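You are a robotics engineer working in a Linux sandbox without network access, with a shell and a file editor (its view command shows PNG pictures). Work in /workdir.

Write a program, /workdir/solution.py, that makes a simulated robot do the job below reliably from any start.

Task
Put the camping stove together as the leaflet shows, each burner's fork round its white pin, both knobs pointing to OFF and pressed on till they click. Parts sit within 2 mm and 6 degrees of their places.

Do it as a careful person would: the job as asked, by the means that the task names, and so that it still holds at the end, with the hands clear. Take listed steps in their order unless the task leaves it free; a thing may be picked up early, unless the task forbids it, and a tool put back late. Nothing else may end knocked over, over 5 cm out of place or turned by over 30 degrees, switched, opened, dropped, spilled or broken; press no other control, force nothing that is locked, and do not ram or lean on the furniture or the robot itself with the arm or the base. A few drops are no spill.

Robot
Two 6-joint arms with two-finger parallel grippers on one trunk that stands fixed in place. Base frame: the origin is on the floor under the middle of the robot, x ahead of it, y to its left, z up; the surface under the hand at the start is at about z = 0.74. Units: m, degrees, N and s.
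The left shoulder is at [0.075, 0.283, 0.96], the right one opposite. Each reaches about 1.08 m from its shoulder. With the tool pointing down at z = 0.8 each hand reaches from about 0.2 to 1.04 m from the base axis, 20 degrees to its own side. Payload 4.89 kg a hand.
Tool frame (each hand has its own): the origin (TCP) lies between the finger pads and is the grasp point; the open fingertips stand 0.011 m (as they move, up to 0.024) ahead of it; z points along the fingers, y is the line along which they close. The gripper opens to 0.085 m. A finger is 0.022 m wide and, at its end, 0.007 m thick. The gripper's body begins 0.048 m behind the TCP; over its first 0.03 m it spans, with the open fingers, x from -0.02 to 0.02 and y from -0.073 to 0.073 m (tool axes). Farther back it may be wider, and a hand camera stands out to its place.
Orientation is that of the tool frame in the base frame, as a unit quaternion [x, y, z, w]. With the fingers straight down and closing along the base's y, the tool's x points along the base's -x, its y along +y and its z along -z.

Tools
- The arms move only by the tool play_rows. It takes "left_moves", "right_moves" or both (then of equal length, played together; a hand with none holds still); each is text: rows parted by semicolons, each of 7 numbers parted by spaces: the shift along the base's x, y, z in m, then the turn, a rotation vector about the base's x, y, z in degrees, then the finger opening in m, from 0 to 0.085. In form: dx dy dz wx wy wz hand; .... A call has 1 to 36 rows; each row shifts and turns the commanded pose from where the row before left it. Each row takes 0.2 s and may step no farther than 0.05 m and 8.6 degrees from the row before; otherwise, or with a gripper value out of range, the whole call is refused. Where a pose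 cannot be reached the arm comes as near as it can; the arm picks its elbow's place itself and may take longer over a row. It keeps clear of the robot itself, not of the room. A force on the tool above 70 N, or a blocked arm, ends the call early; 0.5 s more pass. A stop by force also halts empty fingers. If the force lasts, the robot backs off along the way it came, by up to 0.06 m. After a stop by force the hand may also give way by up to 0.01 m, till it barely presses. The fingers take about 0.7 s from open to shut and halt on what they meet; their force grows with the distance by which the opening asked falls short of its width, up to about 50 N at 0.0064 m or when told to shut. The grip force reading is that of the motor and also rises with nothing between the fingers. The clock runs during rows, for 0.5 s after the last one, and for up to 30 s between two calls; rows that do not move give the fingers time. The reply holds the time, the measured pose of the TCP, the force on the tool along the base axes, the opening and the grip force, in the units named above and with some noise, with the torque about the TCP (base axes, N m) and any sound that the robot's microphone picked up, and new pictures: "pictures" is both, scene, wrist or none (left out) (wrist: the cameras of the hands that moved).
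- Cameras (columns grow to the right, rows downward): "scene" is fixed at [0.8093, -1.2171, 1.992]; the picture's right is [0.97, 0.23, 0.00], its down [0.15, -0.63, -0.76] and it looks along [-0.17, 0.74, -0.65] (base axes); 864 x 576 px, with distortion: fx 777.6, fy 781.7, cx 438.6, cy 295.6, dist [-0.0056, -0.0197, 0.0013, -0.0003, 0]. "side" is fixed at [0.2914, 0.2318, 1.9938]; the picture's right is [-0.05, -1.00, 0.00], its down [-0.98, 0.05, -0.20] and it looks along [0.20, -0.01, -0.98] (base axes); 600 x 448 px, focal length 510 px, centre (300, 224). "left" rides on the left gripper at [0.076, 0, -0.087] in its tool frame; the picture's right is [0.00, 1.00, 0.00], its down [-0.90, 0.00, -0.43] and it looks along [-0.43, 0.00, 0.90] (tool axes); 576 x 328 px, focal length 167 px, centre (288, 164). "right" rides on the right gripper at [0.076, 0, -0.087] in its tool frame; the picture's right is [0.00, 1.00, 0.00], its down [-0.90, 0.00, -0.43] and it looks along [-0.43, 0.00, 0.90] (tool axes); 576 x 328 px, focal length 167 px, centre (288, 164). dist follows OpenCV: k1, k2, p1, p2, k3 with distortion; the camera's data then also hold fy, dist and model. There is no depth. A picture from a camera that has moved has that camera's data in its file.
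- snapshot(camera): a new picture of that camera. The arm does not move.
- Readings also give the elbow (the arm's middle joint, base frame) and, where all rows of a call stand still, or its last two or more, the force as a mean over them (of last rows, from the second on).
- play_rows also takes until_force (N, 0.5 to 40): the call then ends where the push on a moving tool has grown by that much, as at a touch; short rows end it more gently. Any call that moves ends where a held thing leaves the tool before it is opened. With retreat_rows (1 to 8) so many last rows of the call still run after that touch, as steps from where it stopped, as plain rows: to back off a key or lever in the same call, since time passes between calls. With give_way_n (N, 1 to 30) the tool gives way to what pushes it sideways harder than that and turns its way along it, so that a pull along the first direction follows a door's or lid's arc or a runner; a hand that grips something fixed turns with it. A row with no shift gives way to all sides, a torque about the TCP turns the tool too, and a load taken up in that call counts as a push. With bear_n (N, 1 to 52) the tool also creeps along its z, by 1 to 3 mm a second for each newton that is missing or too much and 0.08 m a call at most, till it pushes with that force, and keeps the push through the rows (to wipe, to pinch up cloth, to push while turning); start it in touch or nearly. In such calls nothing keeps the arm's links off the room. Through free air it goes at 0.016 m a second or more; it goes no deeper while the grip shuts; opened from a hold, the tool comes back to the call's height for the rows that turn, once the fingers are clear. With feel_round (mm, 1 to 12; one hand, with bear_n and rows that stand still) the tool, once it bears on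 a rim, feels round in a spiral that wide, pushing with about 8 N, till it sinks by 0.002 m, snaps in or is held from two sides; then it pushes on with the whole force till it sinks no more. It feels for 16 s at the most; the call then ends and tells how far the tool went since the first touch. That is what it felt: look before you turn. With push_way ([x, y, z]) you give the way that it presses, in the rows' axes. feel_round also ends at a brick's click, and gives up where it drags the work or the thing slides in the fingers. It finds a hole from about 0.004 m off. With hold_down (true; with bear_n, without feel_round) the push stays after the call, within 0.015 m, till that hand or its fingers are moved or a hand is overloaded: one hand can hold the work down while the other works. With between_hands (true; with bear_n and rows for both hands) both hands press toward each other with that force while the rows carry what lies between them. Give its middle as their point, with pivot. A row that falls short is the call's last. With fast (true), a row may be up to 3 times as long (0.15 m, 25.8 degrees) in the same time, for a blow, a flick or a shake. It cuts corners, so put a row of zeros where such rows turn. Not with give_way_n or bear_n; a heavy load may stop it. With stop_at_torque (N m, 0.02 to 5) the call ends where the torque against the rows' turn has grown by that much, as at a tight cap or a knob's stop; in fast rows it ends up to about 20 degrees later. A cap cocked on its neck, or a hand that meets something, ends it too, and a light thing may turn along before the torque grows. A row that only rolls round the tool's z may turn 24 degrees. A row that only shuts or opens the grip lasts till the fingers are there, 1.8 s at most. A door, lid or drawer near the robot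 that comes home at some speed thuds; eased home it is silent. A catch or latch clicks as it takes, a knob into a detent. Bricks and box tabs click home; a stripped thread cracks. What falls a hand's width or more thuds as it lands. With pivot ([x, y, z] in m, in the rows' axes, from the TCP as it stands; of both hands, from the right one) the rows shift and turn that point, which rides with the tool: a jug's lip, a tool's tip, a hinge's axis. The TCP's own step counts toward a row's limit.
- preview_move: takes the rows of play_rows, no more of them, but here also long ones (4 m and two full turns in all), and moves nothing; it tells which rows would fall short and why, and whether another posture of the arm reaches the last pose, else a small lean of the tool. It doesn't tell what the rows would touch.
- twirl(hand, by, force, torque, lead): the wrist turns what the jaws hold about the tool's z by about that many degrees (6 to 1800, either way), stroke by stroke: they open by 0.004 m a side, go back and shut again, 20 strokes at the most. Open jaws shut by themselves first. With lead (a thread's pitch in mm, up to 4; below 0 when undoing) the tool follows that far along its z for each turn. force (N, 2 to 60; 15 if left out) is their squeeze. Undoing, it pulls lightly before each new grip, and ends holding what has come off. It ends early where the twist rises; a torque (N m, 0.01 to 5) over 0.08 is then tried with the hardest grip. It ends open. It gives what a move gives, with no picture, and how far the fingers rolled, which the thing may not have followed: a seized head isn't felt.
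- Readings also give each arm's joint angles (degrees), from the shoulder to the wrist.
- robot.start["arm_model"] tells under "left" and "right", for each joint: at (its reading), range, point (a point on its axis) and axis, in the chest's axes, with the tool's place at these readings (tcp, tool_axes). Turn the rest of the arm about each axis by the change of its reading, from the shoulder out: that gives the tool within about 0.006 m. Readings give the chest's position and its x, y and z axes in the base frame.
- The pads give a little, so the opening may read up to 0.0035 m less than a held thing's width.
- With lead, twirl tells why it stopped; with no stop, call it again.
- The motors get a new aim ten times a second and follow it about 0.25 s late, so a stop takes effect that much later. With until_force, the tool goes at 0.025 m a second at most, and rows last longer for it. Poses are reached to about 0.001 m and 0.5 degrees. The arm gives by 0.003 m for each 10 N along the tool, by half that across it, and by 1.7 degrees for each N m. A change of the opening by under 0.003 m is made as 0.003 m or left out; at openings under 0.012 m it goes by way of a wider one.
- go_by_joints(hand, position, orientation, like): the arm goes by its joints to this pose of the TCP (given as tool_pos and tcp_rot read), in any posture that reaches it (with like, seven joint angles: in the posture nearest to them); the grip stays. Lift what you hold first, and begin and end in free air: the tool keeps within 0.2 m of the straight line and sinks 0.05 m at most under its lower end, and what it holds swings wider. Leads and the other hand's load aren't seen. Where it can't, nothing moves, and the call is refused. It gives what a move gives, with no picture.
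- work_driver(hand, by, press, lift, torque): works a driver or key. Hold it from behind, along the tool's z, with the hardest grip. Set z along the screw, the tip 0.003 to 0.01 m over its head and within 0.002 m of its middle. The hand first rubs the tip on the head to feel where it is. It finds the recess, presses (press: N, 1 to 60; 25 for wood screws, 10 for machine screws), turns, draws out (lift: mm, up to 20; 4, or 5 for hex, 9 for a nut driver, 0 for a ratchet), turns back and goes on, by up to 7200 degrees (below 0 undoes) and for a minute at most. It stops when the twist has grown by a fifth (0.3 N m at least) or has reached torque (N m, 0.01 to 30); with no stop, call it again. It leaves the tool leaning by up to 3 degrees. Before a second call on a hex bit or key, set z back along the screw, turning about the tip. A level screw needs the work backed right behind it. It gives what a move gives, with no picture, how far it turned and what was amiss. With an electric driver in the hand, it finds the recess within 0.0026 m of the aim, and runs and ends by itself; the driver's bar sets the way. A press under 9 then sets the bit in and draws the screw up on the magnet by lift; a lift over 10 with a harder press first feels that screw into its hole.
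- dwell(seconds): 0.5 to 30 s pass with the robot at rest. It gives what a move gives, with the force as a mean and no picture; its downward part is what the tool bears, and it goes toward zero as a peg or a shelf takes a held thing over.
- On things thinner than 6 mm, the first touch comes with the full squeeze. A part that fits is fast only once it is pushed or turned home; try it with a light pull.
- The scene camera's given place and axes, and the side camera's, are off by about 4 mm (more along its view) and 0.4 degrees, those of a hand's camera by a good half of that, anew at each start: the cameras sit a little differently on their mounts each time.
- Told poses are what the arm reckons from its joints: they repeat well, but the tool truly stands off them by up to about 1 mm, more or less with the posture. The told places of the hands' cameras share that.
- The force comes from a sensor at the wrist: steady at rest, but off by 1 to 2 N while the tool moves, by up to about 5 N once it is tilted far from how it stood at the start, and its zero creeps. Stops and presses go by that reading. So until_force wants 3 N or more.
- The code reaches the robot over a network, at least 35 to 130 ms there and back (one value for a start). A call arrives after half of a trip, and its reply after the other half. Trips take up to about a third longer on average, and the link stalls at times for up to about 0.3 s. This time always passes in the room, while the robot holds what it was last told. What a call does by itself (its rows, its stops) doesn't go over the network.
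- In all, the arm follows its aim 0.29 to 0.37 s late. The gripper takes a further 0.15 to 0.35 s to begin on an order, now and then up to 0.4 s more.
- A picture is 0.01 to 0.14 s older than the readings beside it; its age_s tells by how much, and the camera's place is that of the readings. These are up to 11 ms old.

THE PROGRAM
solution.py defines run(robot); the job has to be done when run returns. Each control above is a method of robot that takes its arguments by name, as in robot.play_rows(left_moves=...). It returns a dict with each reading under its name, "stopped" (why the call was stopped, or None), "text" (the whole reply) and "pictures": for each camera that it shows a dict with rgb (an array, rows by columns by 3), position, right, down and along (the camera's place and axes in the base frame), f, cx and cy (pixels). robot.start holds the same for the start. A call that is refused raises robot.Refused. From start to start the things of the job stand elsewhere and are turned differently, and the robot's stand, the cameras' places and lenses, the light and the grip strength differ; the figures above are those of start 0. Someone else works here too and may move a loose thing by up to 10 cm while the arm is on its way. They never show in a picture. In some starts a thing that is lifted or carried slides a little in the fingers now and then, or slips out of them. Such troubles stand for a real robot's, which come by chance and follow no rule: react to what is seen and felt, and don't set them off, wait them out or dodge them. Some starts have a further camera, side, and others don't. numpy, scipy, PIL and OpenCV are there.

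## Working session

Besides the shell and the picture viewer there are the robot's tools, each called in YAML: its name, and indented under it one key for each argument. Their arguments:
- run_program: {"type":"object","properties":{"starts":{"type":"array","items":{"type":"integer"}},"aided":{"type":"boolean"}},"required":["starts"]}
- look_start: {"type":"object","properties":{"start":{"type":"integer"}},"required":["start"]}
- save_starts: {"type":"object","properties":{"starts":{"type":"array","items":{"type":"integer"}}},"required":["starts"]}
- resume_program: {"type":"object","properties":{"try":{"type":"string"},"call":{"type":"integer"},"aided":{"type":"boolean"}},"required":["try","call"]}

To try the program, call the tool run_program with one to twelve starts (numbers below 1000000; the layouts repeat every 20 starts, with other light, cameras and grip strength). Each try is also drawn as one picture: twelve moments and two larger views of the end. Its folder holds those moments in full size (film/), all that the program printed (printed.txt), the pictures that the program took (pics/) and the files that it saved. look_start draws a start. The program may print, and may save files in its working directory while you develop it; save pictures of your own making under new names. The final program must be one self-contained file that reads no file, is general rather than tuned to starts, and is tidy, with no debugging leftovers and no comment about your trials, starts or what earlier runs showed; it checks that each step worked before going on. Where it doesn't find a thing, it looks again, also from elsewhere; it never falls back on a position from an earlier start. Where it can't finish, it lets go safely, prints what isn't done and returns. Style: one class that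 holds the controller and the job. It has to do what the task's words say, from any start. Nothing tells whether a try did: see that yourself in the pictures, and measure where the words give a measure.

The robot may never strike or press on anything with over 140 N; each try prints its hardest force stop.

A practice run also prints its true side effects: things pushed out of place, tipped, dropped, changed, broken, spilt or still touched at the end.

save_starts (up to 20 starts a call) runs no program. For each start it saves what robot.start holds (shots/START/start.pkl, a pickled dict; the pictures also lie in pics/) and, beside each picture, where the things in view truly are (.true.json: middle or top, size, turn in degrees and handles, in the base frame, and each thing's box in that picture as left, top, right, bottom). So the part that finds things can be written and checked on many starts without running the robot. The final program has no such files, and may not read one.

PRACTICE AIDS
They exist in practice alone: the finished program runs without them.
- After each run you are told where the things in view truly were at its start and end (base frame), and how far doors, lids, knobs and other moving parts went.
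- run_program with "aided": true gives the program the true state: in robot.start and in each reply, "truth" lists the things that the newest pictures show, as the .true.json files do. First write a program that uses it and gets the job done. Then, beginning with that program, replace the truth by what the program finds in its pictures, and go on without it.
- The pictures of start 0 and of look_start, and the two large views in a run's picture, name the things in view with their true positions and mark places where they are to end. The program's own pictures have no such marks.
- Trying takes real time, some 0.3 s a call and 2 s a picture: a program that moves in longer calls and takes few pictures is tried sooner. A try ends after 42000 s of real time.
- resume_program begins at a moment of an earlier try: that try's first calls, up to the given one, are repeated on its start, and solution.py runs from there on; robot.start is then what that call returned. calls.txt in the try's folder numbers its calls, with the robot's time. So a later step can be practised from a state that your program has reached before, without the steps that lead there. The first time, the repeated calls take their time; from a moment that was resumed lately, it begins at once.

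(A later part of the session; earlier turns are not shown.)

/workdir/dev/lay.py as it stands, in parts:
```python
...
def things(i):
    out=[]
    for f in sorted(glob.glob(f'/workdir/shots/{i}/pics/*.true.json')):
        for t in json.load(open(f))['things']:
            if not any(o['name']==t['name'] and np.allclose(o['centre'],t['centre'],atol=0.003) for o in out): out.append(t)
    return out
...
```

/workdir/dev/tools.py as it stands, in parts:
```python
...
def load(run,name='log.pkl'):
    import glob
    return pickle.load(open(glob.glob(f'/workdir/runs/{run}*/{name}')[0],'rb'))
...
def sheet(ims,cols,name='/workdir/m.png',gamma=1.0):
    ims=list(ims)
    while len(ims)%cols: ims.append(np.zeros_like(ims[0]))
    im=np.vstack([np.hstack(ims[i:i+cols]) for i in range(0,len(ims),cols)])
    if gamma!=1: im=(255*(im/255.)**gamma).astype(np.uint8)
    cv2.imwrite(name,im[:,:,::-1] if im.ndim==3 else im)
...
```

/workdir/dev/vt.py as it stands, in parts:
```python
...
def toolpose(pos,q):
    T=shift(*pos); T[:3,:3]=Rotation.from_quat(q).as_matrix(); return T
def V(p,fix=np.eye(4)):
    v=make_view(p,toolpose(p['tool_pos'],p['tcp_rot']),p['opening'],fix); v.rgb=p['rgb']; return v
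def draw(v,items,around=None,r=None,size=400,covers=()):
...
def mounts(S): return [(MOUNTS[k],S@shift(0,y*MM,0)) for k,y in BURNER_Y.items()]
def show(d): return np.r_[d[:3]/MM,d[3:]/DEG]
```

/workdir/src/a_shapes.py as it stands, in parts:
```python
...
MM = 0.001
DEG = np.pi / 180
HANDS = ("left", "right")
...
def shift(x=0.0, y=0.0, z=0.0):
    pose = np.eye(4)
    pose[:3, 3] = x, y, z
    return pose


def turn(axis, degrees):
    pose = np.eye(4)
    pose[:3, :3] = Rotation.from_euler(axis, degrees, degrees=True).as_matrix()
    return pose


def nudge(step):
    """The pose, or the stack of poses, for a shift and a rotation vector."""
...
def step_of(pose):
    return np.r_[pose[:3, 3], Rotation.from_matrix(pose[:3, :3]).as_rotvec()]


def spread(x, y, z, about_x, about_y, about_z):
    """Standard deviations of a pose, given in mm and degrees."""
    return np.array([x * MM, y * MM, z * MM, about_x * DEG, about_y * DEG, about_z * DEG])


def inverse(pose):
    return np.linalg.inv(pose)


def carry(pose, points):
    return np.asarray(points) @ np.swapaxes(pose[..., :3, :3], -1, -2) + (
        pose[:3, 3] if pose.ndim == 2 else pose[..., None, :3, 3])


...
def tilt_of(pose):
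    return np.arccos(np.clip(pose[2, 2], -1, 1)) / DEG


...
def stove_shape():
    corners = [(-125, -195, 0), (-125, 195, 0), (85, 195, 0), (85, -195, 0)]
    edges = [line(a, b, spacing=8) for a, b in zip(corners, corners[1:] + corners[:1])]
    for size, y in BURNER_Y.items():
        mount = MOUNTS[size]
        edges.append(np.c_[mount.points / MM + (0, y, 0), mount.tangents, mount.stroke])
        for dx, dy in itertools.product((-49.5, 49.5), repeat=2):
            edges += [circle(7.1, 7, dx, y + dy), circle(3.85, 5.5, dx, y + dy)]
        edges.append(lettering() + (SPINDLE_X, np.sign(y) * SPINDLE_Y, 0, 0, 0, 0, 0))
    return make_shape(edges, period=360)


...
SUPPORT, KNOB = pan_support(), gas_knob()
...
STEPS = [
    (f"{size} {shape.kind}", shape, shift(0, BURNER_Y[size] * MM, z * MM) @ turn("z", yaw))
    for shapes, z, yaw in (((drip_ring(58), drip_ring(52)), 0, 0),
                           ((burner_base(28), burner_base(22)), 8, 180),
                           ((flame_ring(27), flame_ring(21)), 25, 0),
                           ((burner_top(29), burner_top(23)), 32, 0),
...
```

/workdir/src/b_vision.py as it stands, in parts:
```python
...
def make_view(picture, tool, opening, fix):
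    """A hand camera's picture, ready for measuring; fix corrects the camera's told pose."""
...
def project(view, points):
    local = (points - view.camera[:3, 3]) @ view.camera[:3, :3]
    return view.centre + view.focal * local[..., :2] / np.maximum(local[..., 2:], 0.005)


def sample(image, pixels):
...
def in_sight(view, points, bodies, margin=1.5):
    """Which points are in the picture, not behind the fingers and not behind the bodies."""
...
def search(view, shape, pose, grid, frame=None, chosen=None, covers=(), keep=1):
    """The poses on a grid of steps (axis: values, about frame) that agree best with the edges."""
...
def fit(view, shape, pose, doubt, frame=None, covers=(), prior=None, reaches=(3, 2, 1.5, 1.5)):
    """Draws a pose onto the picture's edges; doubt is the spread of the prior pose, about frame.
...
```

View /workdir/m.png

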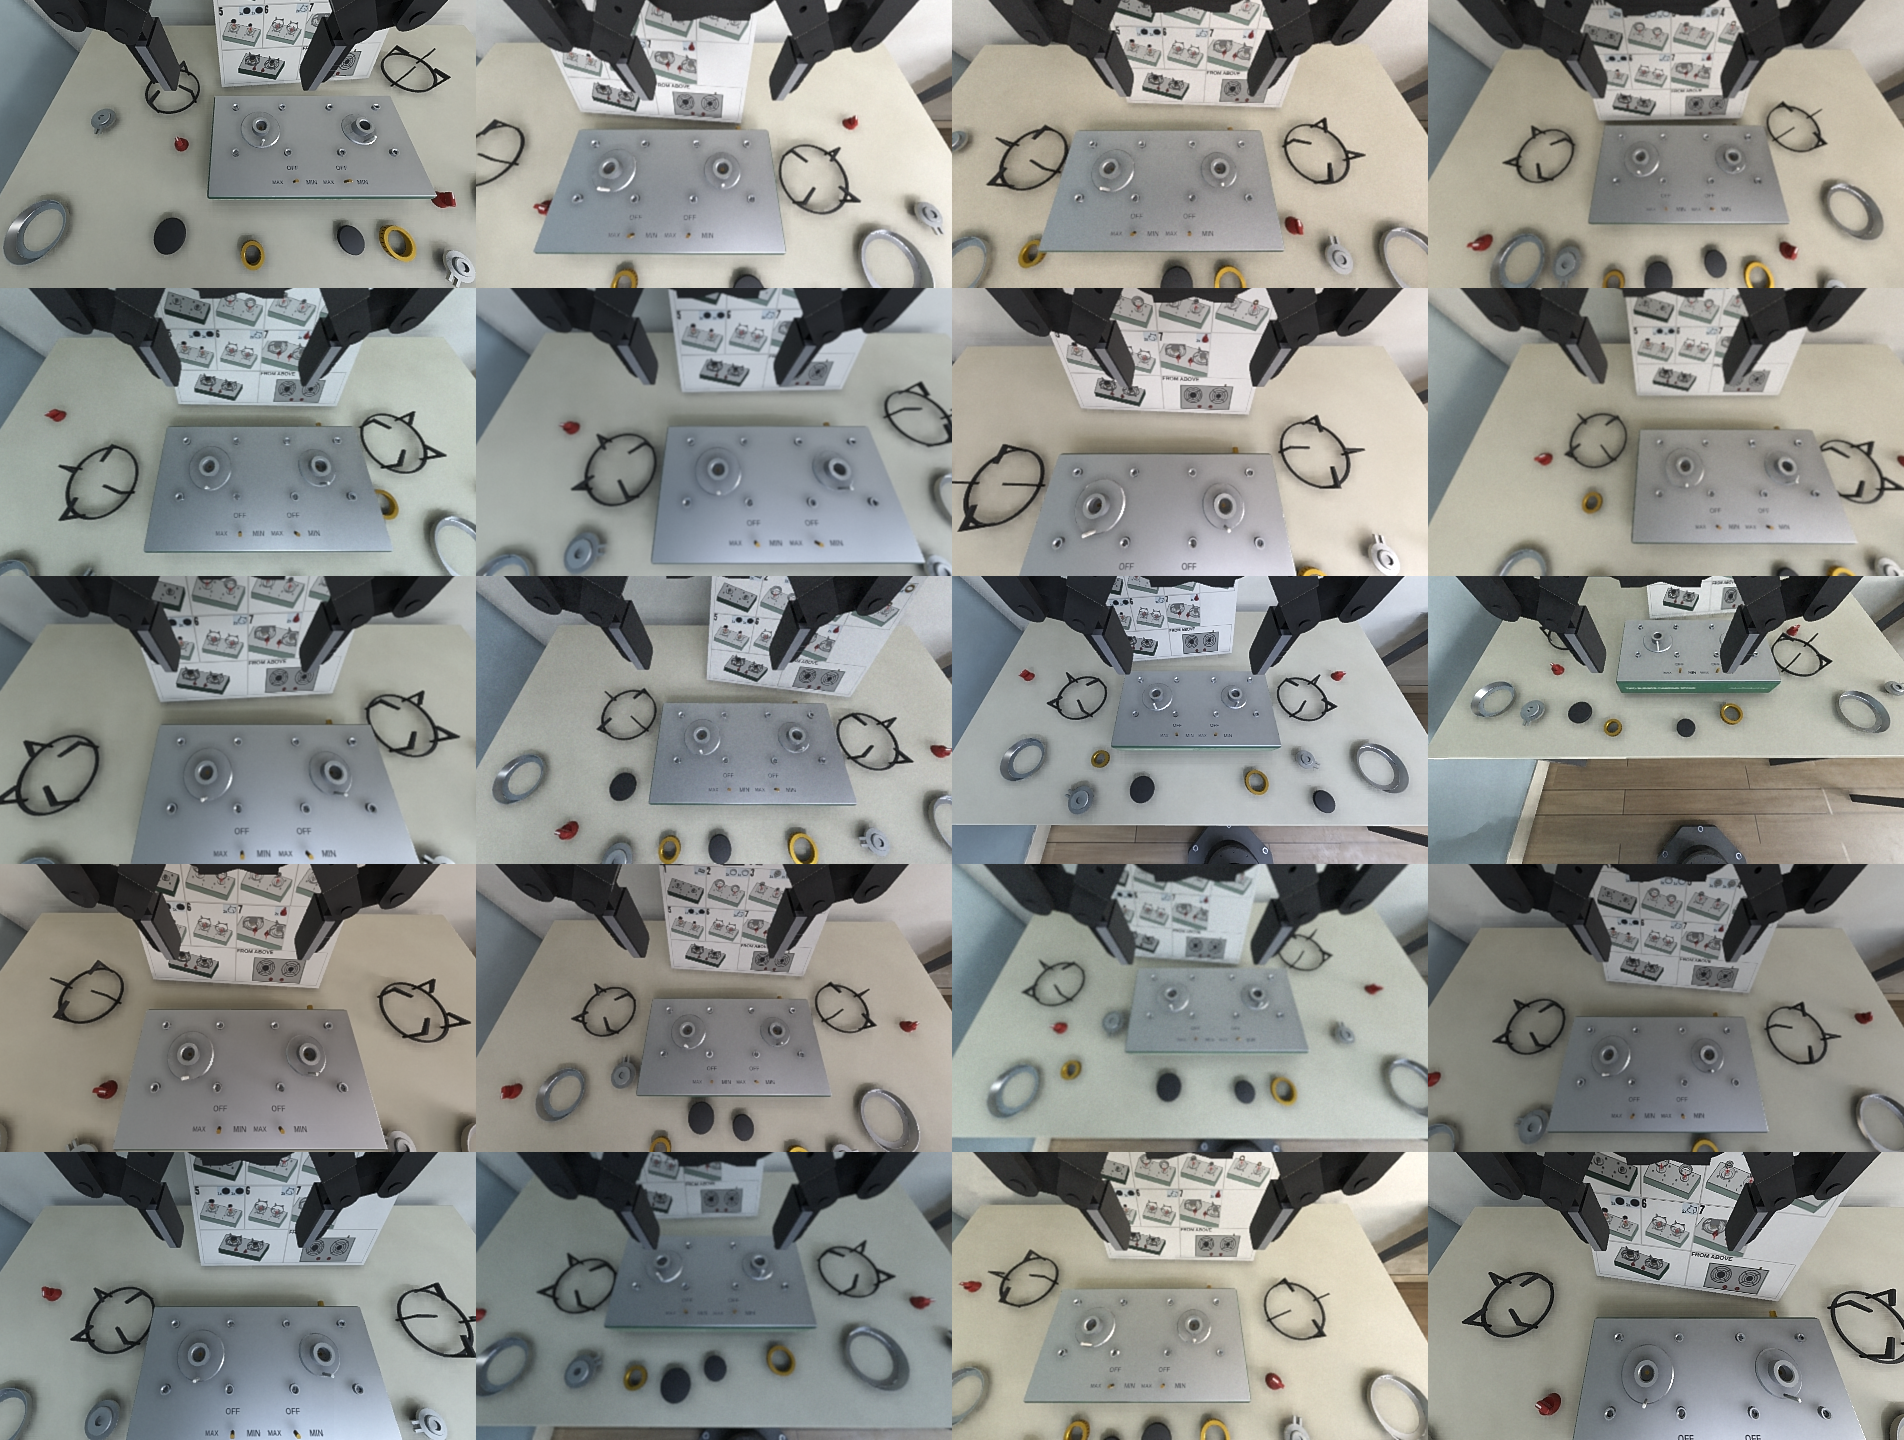

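```bash
cd /workdir; df -h . | tail -1; ls runs/005_start0/pics | head -5; cat runs/005_start0/pics/$(ls runs/005_start0/pics | grep json | sed -n 8p); du -sh runs/005_start0/*
python3 - <<'E'
import re
s=open('/workdir/src/a_shapes.py').read()
s=s.replace("corners = [(-125, -195, 0), (-125, 195, 0), (85, 195, 0), (85, -195, 0)]","corners = [(-125, -194.7, 0), (-125, 194.7, 0), (83, 194.7, 0), (83, -194.7, 0)]")
open('/workdir/src/a_shapes.py','w').write(s)
E
cat >> dev/vt.py <<'E'
from lay import things
SHAPE={n:s for n,s,_ in STEPS}; SHAPE['pan support']=SUPPORT; SHAPE['gas knob']=KNOB
def true_pose(t):
    sh=SHAPE[t['name']]; c=np.array(t['centre'][:2]); yaw=t['yaw']
    if sh.kind=='burner base': yaw-=90; c=c-0.006*np.array([np.cos(yaw*DEG),np.sin(yaw*DEG)])
    if sh.kind=='gas knob': yaw+=90
    if sh.kind=='pan support': yaw+=45
    return shift(*c,t['foot_top_z'][0])@turn('z',yaw)
def start_view(i,h):
    s=pickle.load(open(f'/workdir/shots/{i}/start.pkl','rb'))
    v=make_view(s['pictures'][h],toolpose(s[h+'_tool_pos'],s[h+'_tcp_rot']),s[h+'_opening'],np.eye(4)); v.rgb=s['pictures'][h]['rgb']; return v
def true_stove(T):
    t=[t for t in T if t['name']=='camping stove'][0]
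    return shift(t['centre'][0]+0.013,t['centre'][1],0.81)
E
cat > dev/t3.py <<'E'
exec(open('/workdir/dev/vt.py').read())
import collections
D=collections.defaultdict(list)
def measure(v,T,tag):
    g=v.image.mean(2); m=(g>np.percentile(g,50))&(g<np.percentile(g,90)); white=np.median(v.image[m],0)
    for t in T:
        if t['name'] not in SHAPE: continue
        sh=SHAPE[t['name']]; P=true_pose(t)
        if in_sight(v,carry(P,sh.points),[]).mean()<0.9 or np.linalg.norm(P[:2,3]-v.camera[:2,3])>1.2*(v.camera[2,3]-0.74): continue
        g=np.arange(-8,8.1,2)*MM
        P=search(v,sh,P,{0:g,1:g})[0]
        f=fit(v,sh,P,spread(3,3,.3,.1,.1,5))
        X=carry(f.pose,sh.skin); s=in_sight(v,X,[(sh,f.pose)])
        if s.sum()<3: continue
        c=np.median(sample(v.image,project(v,X[s])),0)/white
        D[sh.kind,tag].append([np.log(c[0]/c[1]),np.log(c[1]/c[2]),c.mean(),f.match])
for i in range(20):
    for h in HANDS: measure(start_view(i,h),things(i),'start')
for p in load('005'):
    if p['tag'].endswith(('over','left')): measure(V(p),p['truth'],'near')
for k in sorted(D):
    a=np.array(D[k]); print(k,len(a),*[np.percentile(a[:,j],[0,5,50,95,100]) for j in range(4)])
E
python3 dev/t3.py
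```

```text
/dev/vda        252G  1.7G   80G   2% /
000_left.json
000_left.png
000_right.json
000_right.png
000_scene.json
{"position": [0.4187, -0.3032, 0.8477], "right": [-0.0006, 0.9061, 0.4229], "down": [0.9029, -0.1813, 0.3896], "along": [0.4296, 0.3822, -0.8181], "f": 166.8, "cx": 288.0, "cy": 164.0, "age_s": 0.045}8.0K	runs/005_start0/calls.txt
3.0M	runs/005_start0/film
1.5M	runs/005_start0/film.png
47M	runs/005_start0/log.pkl
28M	runs/005_start0/pics
8.0K	runs/005_start0/printed.txt
8.0K	runs/005_start0/solution.py
('burner base', 'near') 26 [-0.09 -0.06 -0.02  0.13  0.14] [-0.12 -0.11 -0.04  0.78  0.91] [0.2  0.21 0.41 0.87 0.93] [0.16 0.18 0.34 0.55 0.59]
('burner base', 'start') 28 [-0.09 -0.08 -0.05 -0.01  0.  ] [-0.11 -0.09 -0.06 -0.03 -0.02] [0.58 0.59 0.73 1.19 1.31] [0.31 0.35 0.49 0.6  0.69]
('burner top', 'near') 11 [-0.13 -0.11 -0.06 -0.03 -0.03] [-0.14 -0.14 -0.11 -0.07 -0.07] [0.2  0.2  0.22 0.25 0.25] [0.38 0.4  0.51 0.64 0.67]
('burner top', 'start') 25 [-0.1  -0.1  -0.05 -0.02 -0.01] [-0.15 -0.14 -0.11 -0.07 -0.05] [0.22 0.22 0.26 0.39 0.4 ] [0.58 0.6  0.78 0.96 0.97]
('drip ring', 'near') 22 [-0.1  -0.08 -0.02  0.03  0.04] [-0.07 -0.07 -0.04  0.2   0.29] [0.38 0.4  0.56 0.78 0.79] [0.29 0.29 0.34 0.42 0.43]
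('drip ring', 'start') 24 [-0.11 -0.1  -0.04 -0.01 -0.  ] [-0.11 -0.1  -0.06 -0.04 -0.02] [0.5  0.56 0.63 0.75 0.89] [0.55 0.58 0.71 0.76 0.78]
('flame ring', 'near') 20 [-0.07 -0.07  0.08  0.26  0.27] [-0.14 -0.13  0.38  1.19  1.22] [0.17 0.22 0.35 0.73 0.76] [0.16 0.16 0.33 0.56 0.63]
('flame ring', 'start') 24 [0.12 0.14 0.18 0.22 0.23] [0.48 0.5  0.63 0.74 0.86] [0.43 0.45 0.55 0.69 0.87] [0.46 0.6  0.69 0.79 0.79]
('gas knob', 'near') 22 [0.75 0.98 1.07 1.19 1.2 ] [-0.04 -0.01  0.03  0.08  0.1 ] [0.18 0.18 0.27 0.4  0.42] [0.43 0.45 0.55 0.59 0.61]
('gas knob', 'start') 35 [0.34 0.42 0.79 1.12 1.15] [-0.02 -0.01  0.03  0.08  0.1 ] [0.21 0.22 0.41 0.5  0.56] [0.35 0.38 0.48 0.58 0.58]
```

```bash
cd /workdir; cat >> src/b_vision.py <<'E'

def hand_eye(sightings, stove):
    """The camera's correction and the stove's pose that best explain fits from several views."""
    noise = np.diag(spread(0.3, 0.3, 0.3, 0.08, 0.08, 0.08) ** 2)
    roots = [np.linalg.cholesky(inverse(inverse(seen.weight + np.eye(6)) + noise)).T
             for _, seen in sightings]

    def misfit(guess):
        fix, pose = nudge(guess[:6]), stove @ nudge(guess[6:])
        return np.concatenate([guess[:6] / spread(4, 4, 4, 0.4, 0.4, 0.4)] + [
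            root @ step_of(inverse(seen.pose) @ view.camera @ inverse(view.told @ fix) @ pose)
            for root, (view, seen) in zip(roots, sightings)])

    best = least_squares(misfit, np.zeros(12), loss="soft_l1", x_scale=MM).x
    return nudge(best[:6]), stove @ nudge(best[6:])
E
cat > dev/t4.py <<'E'
exec(open('/workdir/dev/vt.py').read())
L=load('005'); S=shift(0.6393,0.2,0.8093)
FIX={}
for h in HANDS:
    fix=np.eye(4)
    for it in range(2):
        sg=[]
        for p in L:
            if p['cam']!=h or not p['tag'].endswith(('hover','left','end')): continue
            v=V(p,fix); g=np.arange(-8,8.1,2)*MM
            P=search(v,STOVE,S,{0:g,1:g,2:g},covers=mounts(S))[0] if it==0 else S
            f=fit(v,STOVE,P,spread(5,5,5,2,2,2),covers=mounts(S))
            if it: print(p['tag'],show(step_of(inverse(S)@f.pose)),round(f.match,2),f.count)
            if f.match>0.25: sg.append((v,f))
        fix,S2=hand_eye(sg,S); print(h,len(sg),show(step_of(fix)),show(step_of(inverse(S)@S2)))
    FIX[h]=fix
pickle.dump(FIX,open('dev/fix0.pkl','wb'))
E
python3 dev/t4.py
```

```text
left 15 [ 1.2  -3.26  4.78  0.2  -0.02  0.11] [ 0.18 -0.15  0.24 -0.17  0.2  -0.06]
small drip ring hover [ 0.28 -0.18  0.1  -0.19  0.19 -0.05] 0.7 561
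small drip ring left [ 0.38 -0.03  0.3  -0.16  0.16 -0.06] 0.75 580
large burner base hover [ 0.3  -0.14  0.27 -0.1   0.23 -0.08] 0.64 596
large burner base left [ 0.27 -0.23  0.13 -0.22  0.3  -0.07] 0.64 674
large flame ring hover [ 0.43 -0.17  0.23 -0.17  0.23 -0.05] 0.58 629
large flame ring left [ 0.14 -0.14  0.2  -0.19  0.26 -0.09] 0.57 719
small flame ring hover [ 0.22 -0.26  0.14 -0.22  0.17 -0.02] 0.57 639
small flame ring left [ 0.18 -0.14  0.14 -0.21  0.12 -0.07] 0.56 696
large burner top hover [ 0.39 -0.24  0.38 -0.03  0.32 -0.1 ] 0.54 675
large burner top left [ 0.09 -0.23 -0.21 -0.21  0.26 -0.07] 0.57 727
pan support hover [ 0.39 -0.01  0.46 -0.7   1.05 -0.24] 0.31 294
pan support left [-0.05 -0.38 -0.16 -0.66  1.43 -0.32] 0.34 320
gas knob hover [-0.52  0.2   0.82 -0.12 -0.15  0.08] 0.55 403
gas knob left [-0.46 -0.02  1.22 -0.13 -0.48  0.04] 0.54 444
end [-0.32 -0.26  0.45 -0.15  0.1  -0.08] 0.44 719
left 15 [ 1.09 -3.18  4.85  0.26 -0.04  0.11] [ 0.11 -0.33  0.12 -0.19  0.28 -0.07]
right 10 [-1.19  2.61 -2.13  0.42 -0.06 -0.05] [0.39 0.54 0.83 0.03 0.46 0.02]
large drip ring hover [0.36 0.48 0.78 0.08 0.45 0.09] 0.65 630
large drip ring left [0.71 0.57 0.89 0.09 0.41 0.11] 0.65 655
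small burner base hover [ 0.66  0.29  0.92  0.02  0.56 -0.09] 0.46 625
small burner base left [ 0.59  0.5   1.08 -0.07  0.45 -0.05] 0.48 733
small burner top hover [ 0.6   0.55  0.73 -0.03  0.63 -0.05] 0.46 704
small burner top left [ 0.38  0.4   1.34 -0.12  0.42 -0.04] 0.44 748
pan support hover [-0.32 -0.33  0.45  0.04  0.25  0.27] 0.25 338
pan support left [ 0.49  0.65  0.03 -0.28  0.31  0.1 ] 0.31 394
gas knob hover [-0.19  0.35  1.24  0.03  0.16 -0.06] 0.48 344
gas knob left [-0.26  0.52  1.46  0.03 -0.09 -0.02] 0.5 355
right 9 [-1.07  2.5  -2.2   0.35 -0.1  -0.1 ] [ 0.47  0.46  0.97 -0.04  0.4   0.01]
```

```bash
cd /workdir; cat > dev/t5.py <<'E'
exec(open('/workdir/dev/vt.py').read())
L=load('005'); FIX=pickle.load(open('dev/fix0.pkl','rb')); ims=[]
for p in L:
    name,_,st=p['tag'].rpartition(' ')
    if st not in('over','around','lifted','hover','left'): continue
    v=V(p,FIX[p['cam']])
    t=min([t for t in p['truth'] if t['name']==name],key=lambda t:np.linalg.norm(np.subtract(t['centre'],p['tool_pos'])))
    sh=SHAPE[name]; P=true_pose(t)
    f=fit(v,sh,P,spread(2,2,2,2,2,3))
    print(p['tag'],p['cam'],show(step_of(inverse(P)@f.pose)),round(f.match,2),f.count,round(f.share,2),show(np.sqrt(np.diag(inverse(f.weight+np.eye(6))))))
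    if st in('over','hover'): ims.append(draw(v,[(sh,f.pose)],carry(f.pose,[0,0,sh.height/2]),sh.radius*1.5,size=330))
sheet(ims,6)
E
python3 dev/t5.py
```

```text
large drip ring over right [ 0.56 -0.55  0.16  0.35  0.13  0.  ] 0.72 209 0.77 [ 0.46  0.32  0.56  0.32  0.39 57.3 ]
large drip ring around right [-0.13 -0.58  0.6   0.45  0.23  0.  ] 0.68 172 0.64 [ 0.48  0.31  0.53  0.27  0.43 57.3 ]
large drip ring lifted right [ 0.7  -0.26  1.06  1.08 -0.92 -0.  ] 0.28 160 0.59 [ 1.09  0.68  1.13  0.57  0.76 57.29]
large drip ring hover right [-0.24 -0.87  0.07 -0.56  0.48  0.  ] 0.23 160 0.59 [ 0.96  0.64  1.05  0.53  0.57 57.29]
large drip ring left right [ 1.71 -1.71 -0.57 -0.37 -0.18 -0.  ] 0.51 201 0.74 [ 0.5   0.33  0.63  0.4   0.42 57.3 ]
small drip ring over left [ 0.21 -0.05 -0.16  1.    0.24 -0.  ] 0.62 208 0.79 [ 0.48  0.14  0.49  0.32  0.61 57.29]
small drip ring around left [ 0.51 -0.12  0.18  0.45 -0.36 -0.  ] 0.62 178 0.68 [ 0.42  0.12  0.37  0.33  0.35 57.29]
small drip ring lifted left [ 0.21 -0.17  0.56  3.22 -0.69  0.01] 0.29 167 0.63 [ 0.82  0.23  0.68  0.59  1.67 57.27]
small drip ring hover left [-0.01 -0.14 -0.31  1.67 -0.29  0.  ] 0.29 167 0.63 [ 0.76  0.23  0.65  0.49  0.85 57.29]
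small drip ring left left [ 0.46 -0.07 -0.11  0.97  0.05 -0.  ] 0.54 202 0.77 [ 0.55  0.15  0.53  0.3   0.6  57.29]
large burner base over left [-0.47  0.47 -1.62 -0.06  0.65  0.31] 0.62 225 0.72 [0.52 0.3  0.61 0.89 0.79 0.31]
large burner base around left [ 0.15  0.57 -1.05  0.21 -0.15  0.38] 0.62 214 0.68 [0.35 0.17 0.33 0.51 0.44 0.22]
large burner base lifted left [-0.06  0.51 -1.1   0.51 -0.15 -0.61] 0.72 196 0.62 [0.41 0.18 0.39 0.48 0.47 0.21]
large burner base hover left [-0.22  0.72 -0.84  0.69  0.3   0.62] 0.69 196 0.62 [0.4  0.19 0.37 0.52 0.46 0.21]
large burner base left left [-0.32 -0.08 -1.54 -0.06  0.21  0.04] 0.65 225 0.72 [0.47 0.23 0.53 0.69 0.63 0.27]
small burner base over right [ 0.3  -0.22 -0.48 -0.53 -0.36 -0.03] 0.62 187 0.73 [0.73 0.41 0.92 1.29 1.17 0.41]
small burner base around right [ 0.01 -0.29 -0.12 -0.27 -0.15  0.62] 0.59 187 0.73 [0.55 0.28 0.55 0.88 0.77 0.34]
small burner base lifted right [ 0.03 -0.18 -0.73 -0.38 -0.08 -0.15] 0.62 173 0.68 [0.61 0.3  0.62 0.87 0.79 0.33]
small burner base hover right [-0.21 -0.14  0.17 -0.29  0.24  0.02] 0.51 173 0.68 [0.64 0.33 0.64 0.95 0.83 0.37]
small burner base left right [-0.65 -0.29  0.09 -0.16  0.85  0.44] 0.62 186 0.73 [0.76 0.47 0.93 1.43 1.24 0.42]
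large flame ring over left [ 0.21 -0.39 -1.14  0.01  0.45  0.  ] 0.76 153 0.68 [ 0.16  0.4   0.63  0.76  0.86 57.3 ]
large flame ring around left [-0.18 -0.17 -1.07 -0.09 -0.2   0.  ] 0.81 156 0.7 [ 0.1   0.3   0.35  0.44  0.48 57.3 ]
large flame ring lifted left [-0.33 -0.13 -1.81  0.46 -0.21 -0.  ] 0.81 138 0.62 [ 0.11  0.36  0.43  0.52  0.53 57.3 ]
large flame ring hover left [-0.1   0.48 -1.35  0.46  0.28  0.  ] 0.71 139 0.62 [ 0.11  0.41  0.47  0.61  0.56 57.3 ]
large flame ring left left [ 0.01  0.17 -1.32  1.04 -0.66  0.  ] 0.71 154 0.69 [ 0.15  0.44  0.59  0.92  0.97 57.29]
small flame ring over left [ 0.28 -0.26 -1.37  0.43 -0.4  -0.  ] 0.79 114 0.69 [ 0.42  0.41  0.81  1.12  1.14 57.29]
small flame ring around left [-0.07 -0.14 -0.88 -0.37  0.11  0.  ] 0.75 115 0.69 [ 0.33  0.33  0.49  0.71  0.73 57.3 ]
small flame ring lifted left [ 0.7  -0.2  -1.4  -0.2  -0.32 -0.  ] 0.77 98 0.59 [ 0.42  0.4   0.62  0.73  0.73 57.3 ]
small flame ring hover left [-0.21 -0.33 -0.88  0.11 -0.3   0.  ] 0.76 98 0.59 [ 0.41  0.39  0.62  0.78  0.72 57.3 ]
small flame ring left left [-0.24 -0.53 -0.99  0.82 -1.55 -0.  ] 0.69 113 0.68 [ 0.49  0.46  0.81  1.37  1.26 57.29]
large burner top over left [ 0.78 -0.58 -0.87  3.    1.41 -0.01] 0.88 71 0.51 [ 0.32  0.6   0.85  1.47  1.92 57.27]
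large burner top around left [ 0.51 -0.14 -1.3  -0.5  -0.64  0.  ] 0.8 64 0.46 [ 0.26  0.5   0.43  1.14  0.78 57.29]
large burner top lifted left [ 0.86 -0.42 -0.82 -0.87 -0.52 -0.  ] 0.72 44 0.32 [ 0.47  0.89  0.96  1.53  1.09 57.29]
large burner top hover left [ 0.62 -0.17 -1.36 -0.09 -1.6  -0.01] 0.6 46 0.33 [ 0.54  0.99  1.04  1.88  1.13 57.29]
large burner top left left [-0.49  0.04 -2.06  0.08  0.64  0.  ] 0.66 80 0.58 [ 0.33  0.54  0.73  1.21  1.15 57.29]
small burner top over right [ 0.52 -1.02 -0.31  0.02  2.67  0.  ] 0.83 58 0.54 [ 1.07  0.37  1.44  2.41  2.21 57.28]
small burner top around right [-0.41 -0.63 -0.97 -0.28 -0.27  0.  ] 0.81 59 0.55 [ 0.69  0.21  0.73  1.16  1.19 57.3 ]
small burner top lifted right [-0.48 -0.62 -1.38 -0.52 -0.47  0.  ] 0.73 43 0.4 [ 1.24  0.3   1.39  1.44  1.83 57.29]
small burner top hover right [ 0.19 -0.9  -0.75 -0.47 -0.73  0.  ] 0.69 43 0.4 [ 1.38  0.32  1.52  1.42  1.91 57.29]
small burner top left right [-0.31 -1.06 -0.84 -0.19 -0.3   0.  ] 0.73 64 0.59 [ 0.84  0.35  1.15  1.86  1.53 57.3 ]
pan support over left [ 0.77 -0.08 -0.69 -0.   -0.23  0.23] 0.74 409 0.63 [0.07 0.06 0.14 0.11 0.11 0.07]
pan support around left [ 0.49 -0.06 -0.53  0.01 -0.19  0.21] 0.74 375 0.58 [0.05 0.05 0.1  0.09 0.07 0.05]
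pan support lifted left [ 0.22  0.37  0.04  0.11 -0.3   0.02] 0.74 353 0.54 [0.05 0.05 0.09 0.08 0.08 0.06]
pan support hover left [-0.1  -0.25 -0.07  0.13 -0.01 -0.19] 0.8 353 0.54 [0.05 0.04 0.09 0.08 0.09 0.06]
pan support left left [-0.14 -0.62 -0.54 -0.32 -0.08 -0.08] 0.77 446 0.69 [0.06 0.06 0.12 0.1  0.09 0.05]
pan support over right [-0.73  1.07  0.32 -0.13 -0.07 -0.25] 0.6 404 0.62 [0.09 0.08 0.2  0.15 0.13 0.08]
pan support around right [-0.97  1.17  0.55 -0.35 -0.07 -0.22] 0.63 376 0.58 [0.07 0.06 0.14 0.11 0.1  0.07]
pan support lifted right [-0.45  0.74  0.89 -0.3  -0.07 -0.42] 0.6 352 0.54 [0.08 0.07 0.14 0.12 0.12 0.08]
pan support hover right [ 0.45 -0.21  1.05 -0.24 -0.32  0.52] 0.63 352 0.54 [0.07 0.06 0.12 0.11 0.11 0.08]
pan support left right [-0.22 -0.19  0.52 -0.23  0.01  0.2 ] 0.56 401 0.62 [0.08 0.08 0.18 0.14 0.13 0.09]
gas knob over left [-1.65 -0.63  1.14 -0.12  1.21 -0.04] 0.71 106 0.85 [0.72 0.32 1.45 0.84 1.13 1.38]
gas knob around left [-2.2  -0.31  1.03 -0.16  3.51 -0.82] 0.68 89 0.72 [0.66 0.33 1.05 0.8  1.13 0.99]
gas knob lifted left [-2.6  -0.58  0.98 -0.03  3.3  -0.34] 0.75 46 0.37 [0.69 0.34 1.19 1.35 1.41 3.61]
gas knob hover left [-2.8   0.04  0.54 -0.17  3.14  0.05] 0.7 46 0.37 [0.76 0.36 1.37 1.33 1.46 3.44]
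gas knob left left [-2.53 -0.26  0.96 -0.15  2.71 -0.01] 0.63 96 0.77 [0.8  0.36 1.31 0.87 1.8  1.17]
gas knob over right [-1.   -0.04  0.05  0.97  1.51  2.26] 0.63 106 0.85 [0.74 0.33 1.67 0.86 1.27 1.32]
gas knob around right [-1.42 -0.17  0.67  0.51  2.33  1.59] 0.61 85 0.69 [0.7  0.37 1.18 0.93 1.82 1.35]
gas knob lifted right [-1.76  0.36  0.52 -0.17  0.61 -0.31] 0.73 40 0.32 [0.71 0.38 1.69 1.59 2.98 4.75]
gas knob hover right [-1.18  0.63  0.56 -0.96  0.75  0.26] 0.68 40 0.32 [0.77 0.42 1.93 1.52 3.46 3.94]
gas knob left right [-1.49  0.51  1.66  0.24  1.1   0.69] 0.58 99 0.8 [0.76 0.33 1.52 0.84 1.17 1.35]
```

View /workdir/m.png

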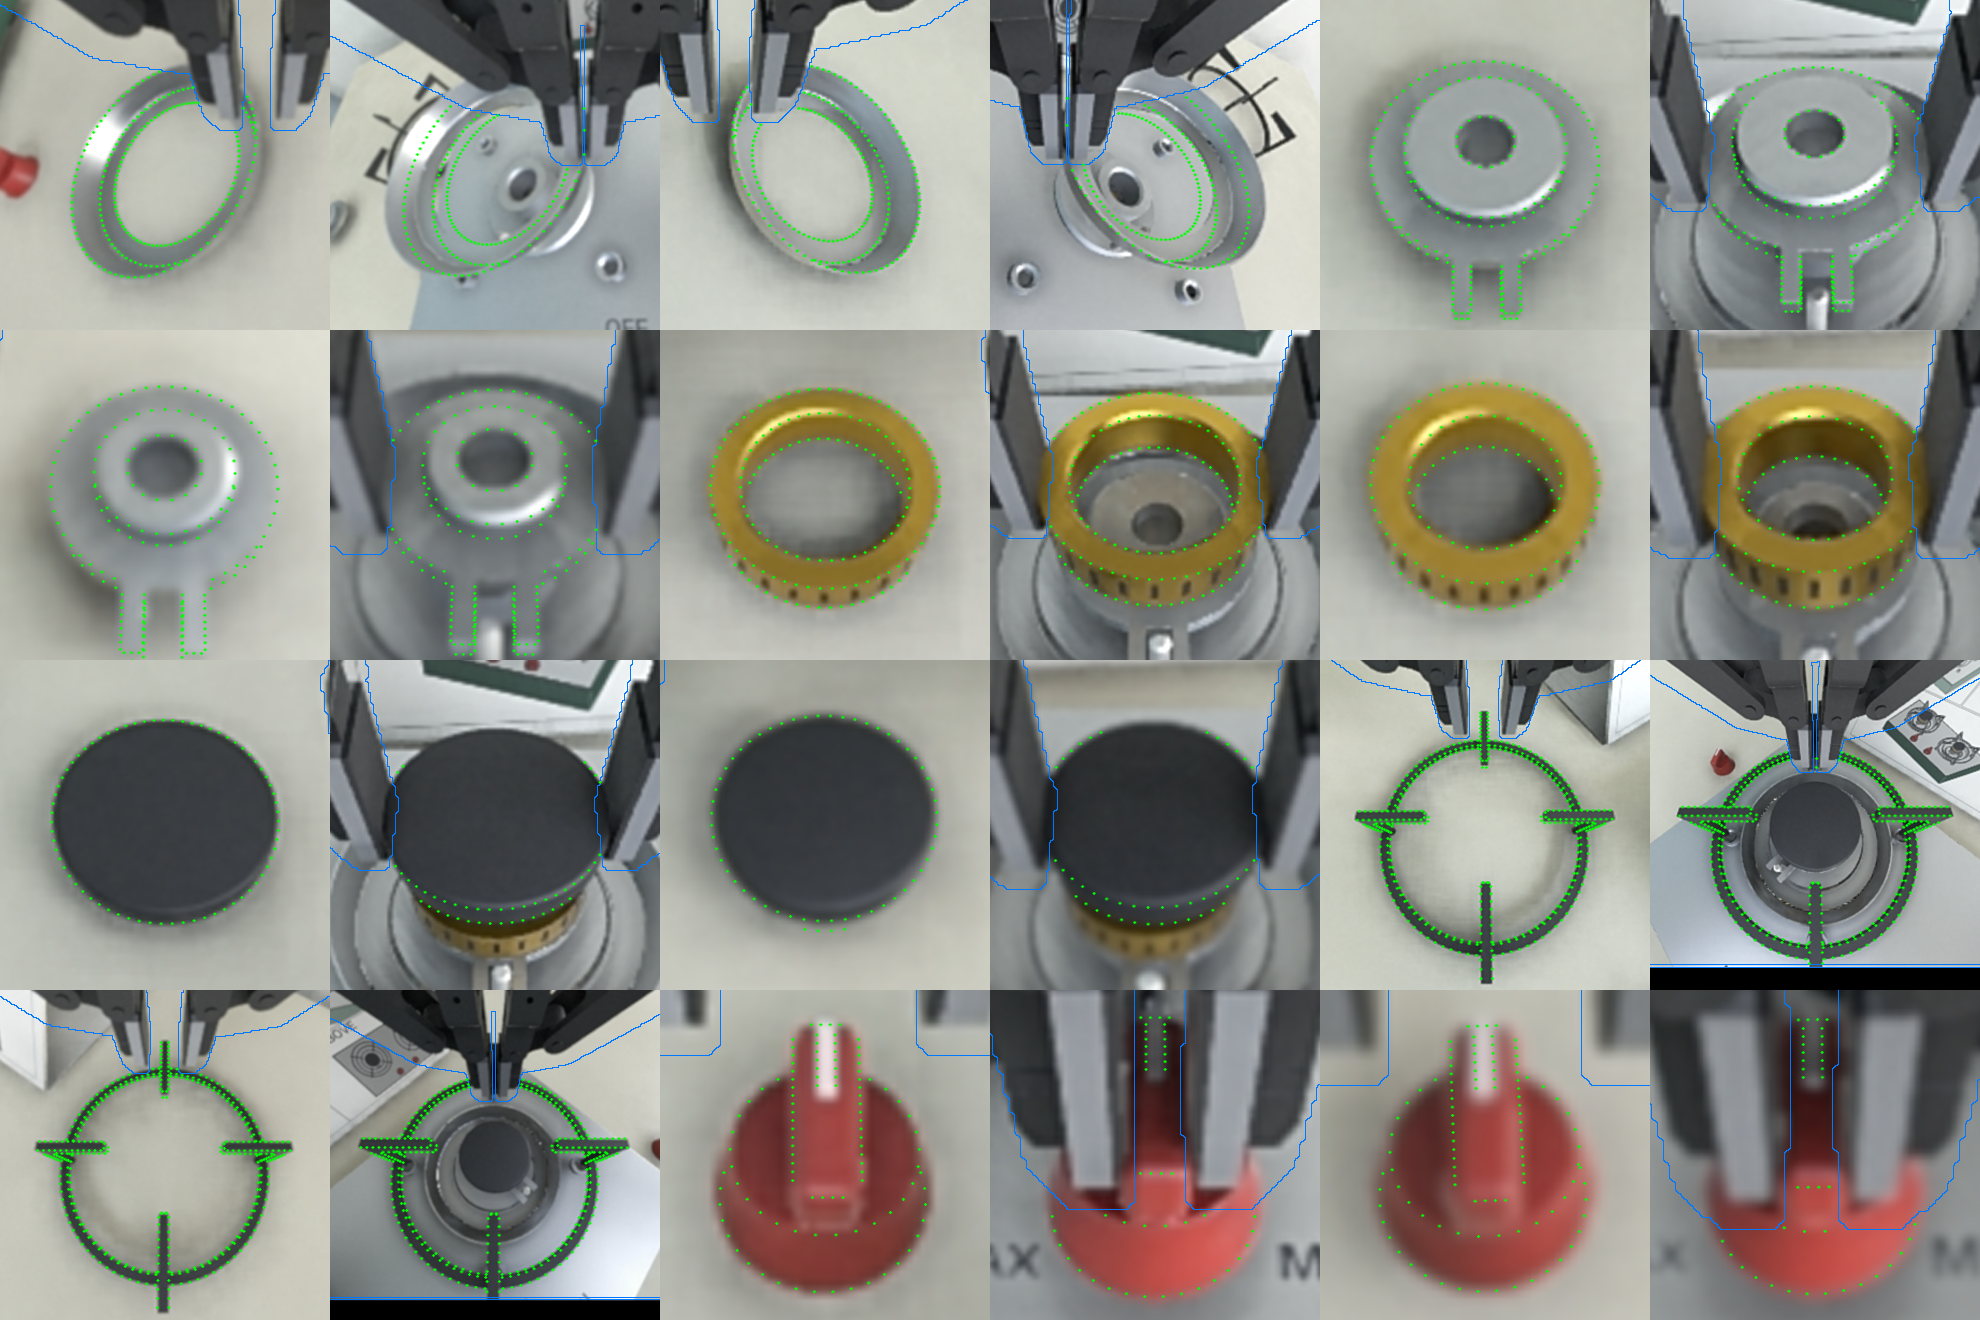

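```bash
cd /workdir; cat > dev/t6.py <<'E'
exec(open('/workdir/dev/vt.py').read())
L=load('005'); FIX=pickle.load(open('dev/fix0.pkl','rb')); ims=[]
for p in L:
    name,_,st=p['tag'].rpartition(' ')
    if 'drip' not in name: continue
    v=V(p,FIX[p['cam']])
    t=min([t for t in p['truth'] if t['name']==name],key=lambda t:np.linalg.norm(np.subtract(t['centre'],p['tool_pos'])))
    sh=SHAPE[name]; P=true_pose(t)
    if st in('over','around'): H=inverse(v.tool)@P
    if st in('gripped','lifted','hover','down'):
        P=v.tool@H; fr=v.tool@shift(0,0,0.02)
        Q=search(v,sh,P,{3:np.arange(-20,20,1.5)*DEG,0:np.arange(-4,4.1,2)*MM,4:np.arange(-6,6.1,2)*DEG},frame=fr)[0]
        f=fit(v,sh,Q,spread(3,1,3,5,5,5),frame=fr)
        print(p['tag'],t,show(step_of(inverse(fr)@f.pose@inverse(P)@fr)),round(f.match,2),f.pose[:3,3]*1000,tilt_of(f.pose))
        ims.append(draw(v,[(sh,f.pose)],carry(f.pose,[0,0,sh.height/2]),sh.radius*1.5,size=450))
sheet(ims,4)
E
python3 dev/t6.py
```

```text
large drip ring gripped {'name': 'large drip ring', 'centre': [0.494, -0.204, 0.751], 'size': [0.116, 0.116, 0.015], 'yaw': 104.0, 'tilt': 4, 'foot_top_z': [0.739, 0.764]} [-0.02  0.03 -1.68 -3.56  0.26  0.15] 0.62 [ 493.99 -203.49  744.8 ] 3.4240429754214987
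large drip ring lifted {'name': 'large drip ring', 'centre': [0.494, -0.204, 0.771], 'size': [0.116, 0.116, 0.015], 'yaw': 104.0, 'tilt': 4, 'foot_top_z': [0.759, 0.784]} [ 0.01  0.14 -0.94 -4.05 -0.08 -0.02] 0.73 [ 493.8  -203.12  764.85] 3.9193860058672105
large drip ring hover {'name': 'large drip ring', 'centre': [0.639, 0.299, 0.861], 'size': [0.116, 0.116, 0.015], 'yaw': 104.0, 'tilt': 4, 'foot_top_z': [0.848, 0.874]} [-0.08 -0.6   0.58 -5.02  0.01  0.15] 0.52 [638.59 299.91 853.55] 5.019956387329319
large drip ring down {'name': 'large drip ring', 'centre': [0.639, 0.299, 0.822], 'size': [0.116, 0.116, 0.015], 'yaw': 104.0, 'tilt': 5, 'foot_top_z': [0.809, 0.835]} [-0.04 -0.35  2.81 -5.86 -0.27  0.88] 0.58 [639.49 301.06 813.14] 5.8573418363270005
small drip ring gripped {'name': 'small drip ring', 'centre': [0.459, 0.725, 0.751], 'size': [0.104, 0.104, 0.015], 'yaw': 122.0, 'tilt': 4, 'foot_top_z': [0.738, 0.763]} [ 0.11  1.66  0.24  4.24  0.04 -0.3 ] 0.65 [459.58 724.01 742.69] 4.136760467238531
small drip ring lifted {'name': 'small drip ring', 'centre': [0.459, 0.725, 0.771], 'size': [0.104, 0.104, 0.015], 'yaw': 122.0, 'tilt': 4, 'foot_top_z': [0.758, 0.783]} [ 0.02  1.65  0.59  4.54 -0.28 -0.6 ] 0.64 [459.76 724.13 762.35] 4.430018733768284
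small drip ring hover {'name': 'small drip ring', 'centre': [0.639, 0.101, 0.86], 'size': [0.104, 0.104, 0.015], 'yaw': 122.0, 'tilt': 4, 'foot_top_z': [0.847, 0.873]} [ 0.17  2.03  1.06  5.25 -0.18  0.12] 0.62 [638.65  99.99 851.48] 5.14244845826863
small drip ring down {'name': 'small drip ring', 'centre': [0.639, 0.101, 0.821], 'size': [0.104, 0.104, 0.015], 'yaw': 122.0, 'tilt': 5, 'foot_top_z': [0.808, 0.835]} [-0.26  1.03  4.21  6.37 -0.85 -0.82] 0.53 [639.9   97.75 811.06] 6.266312036797792
```

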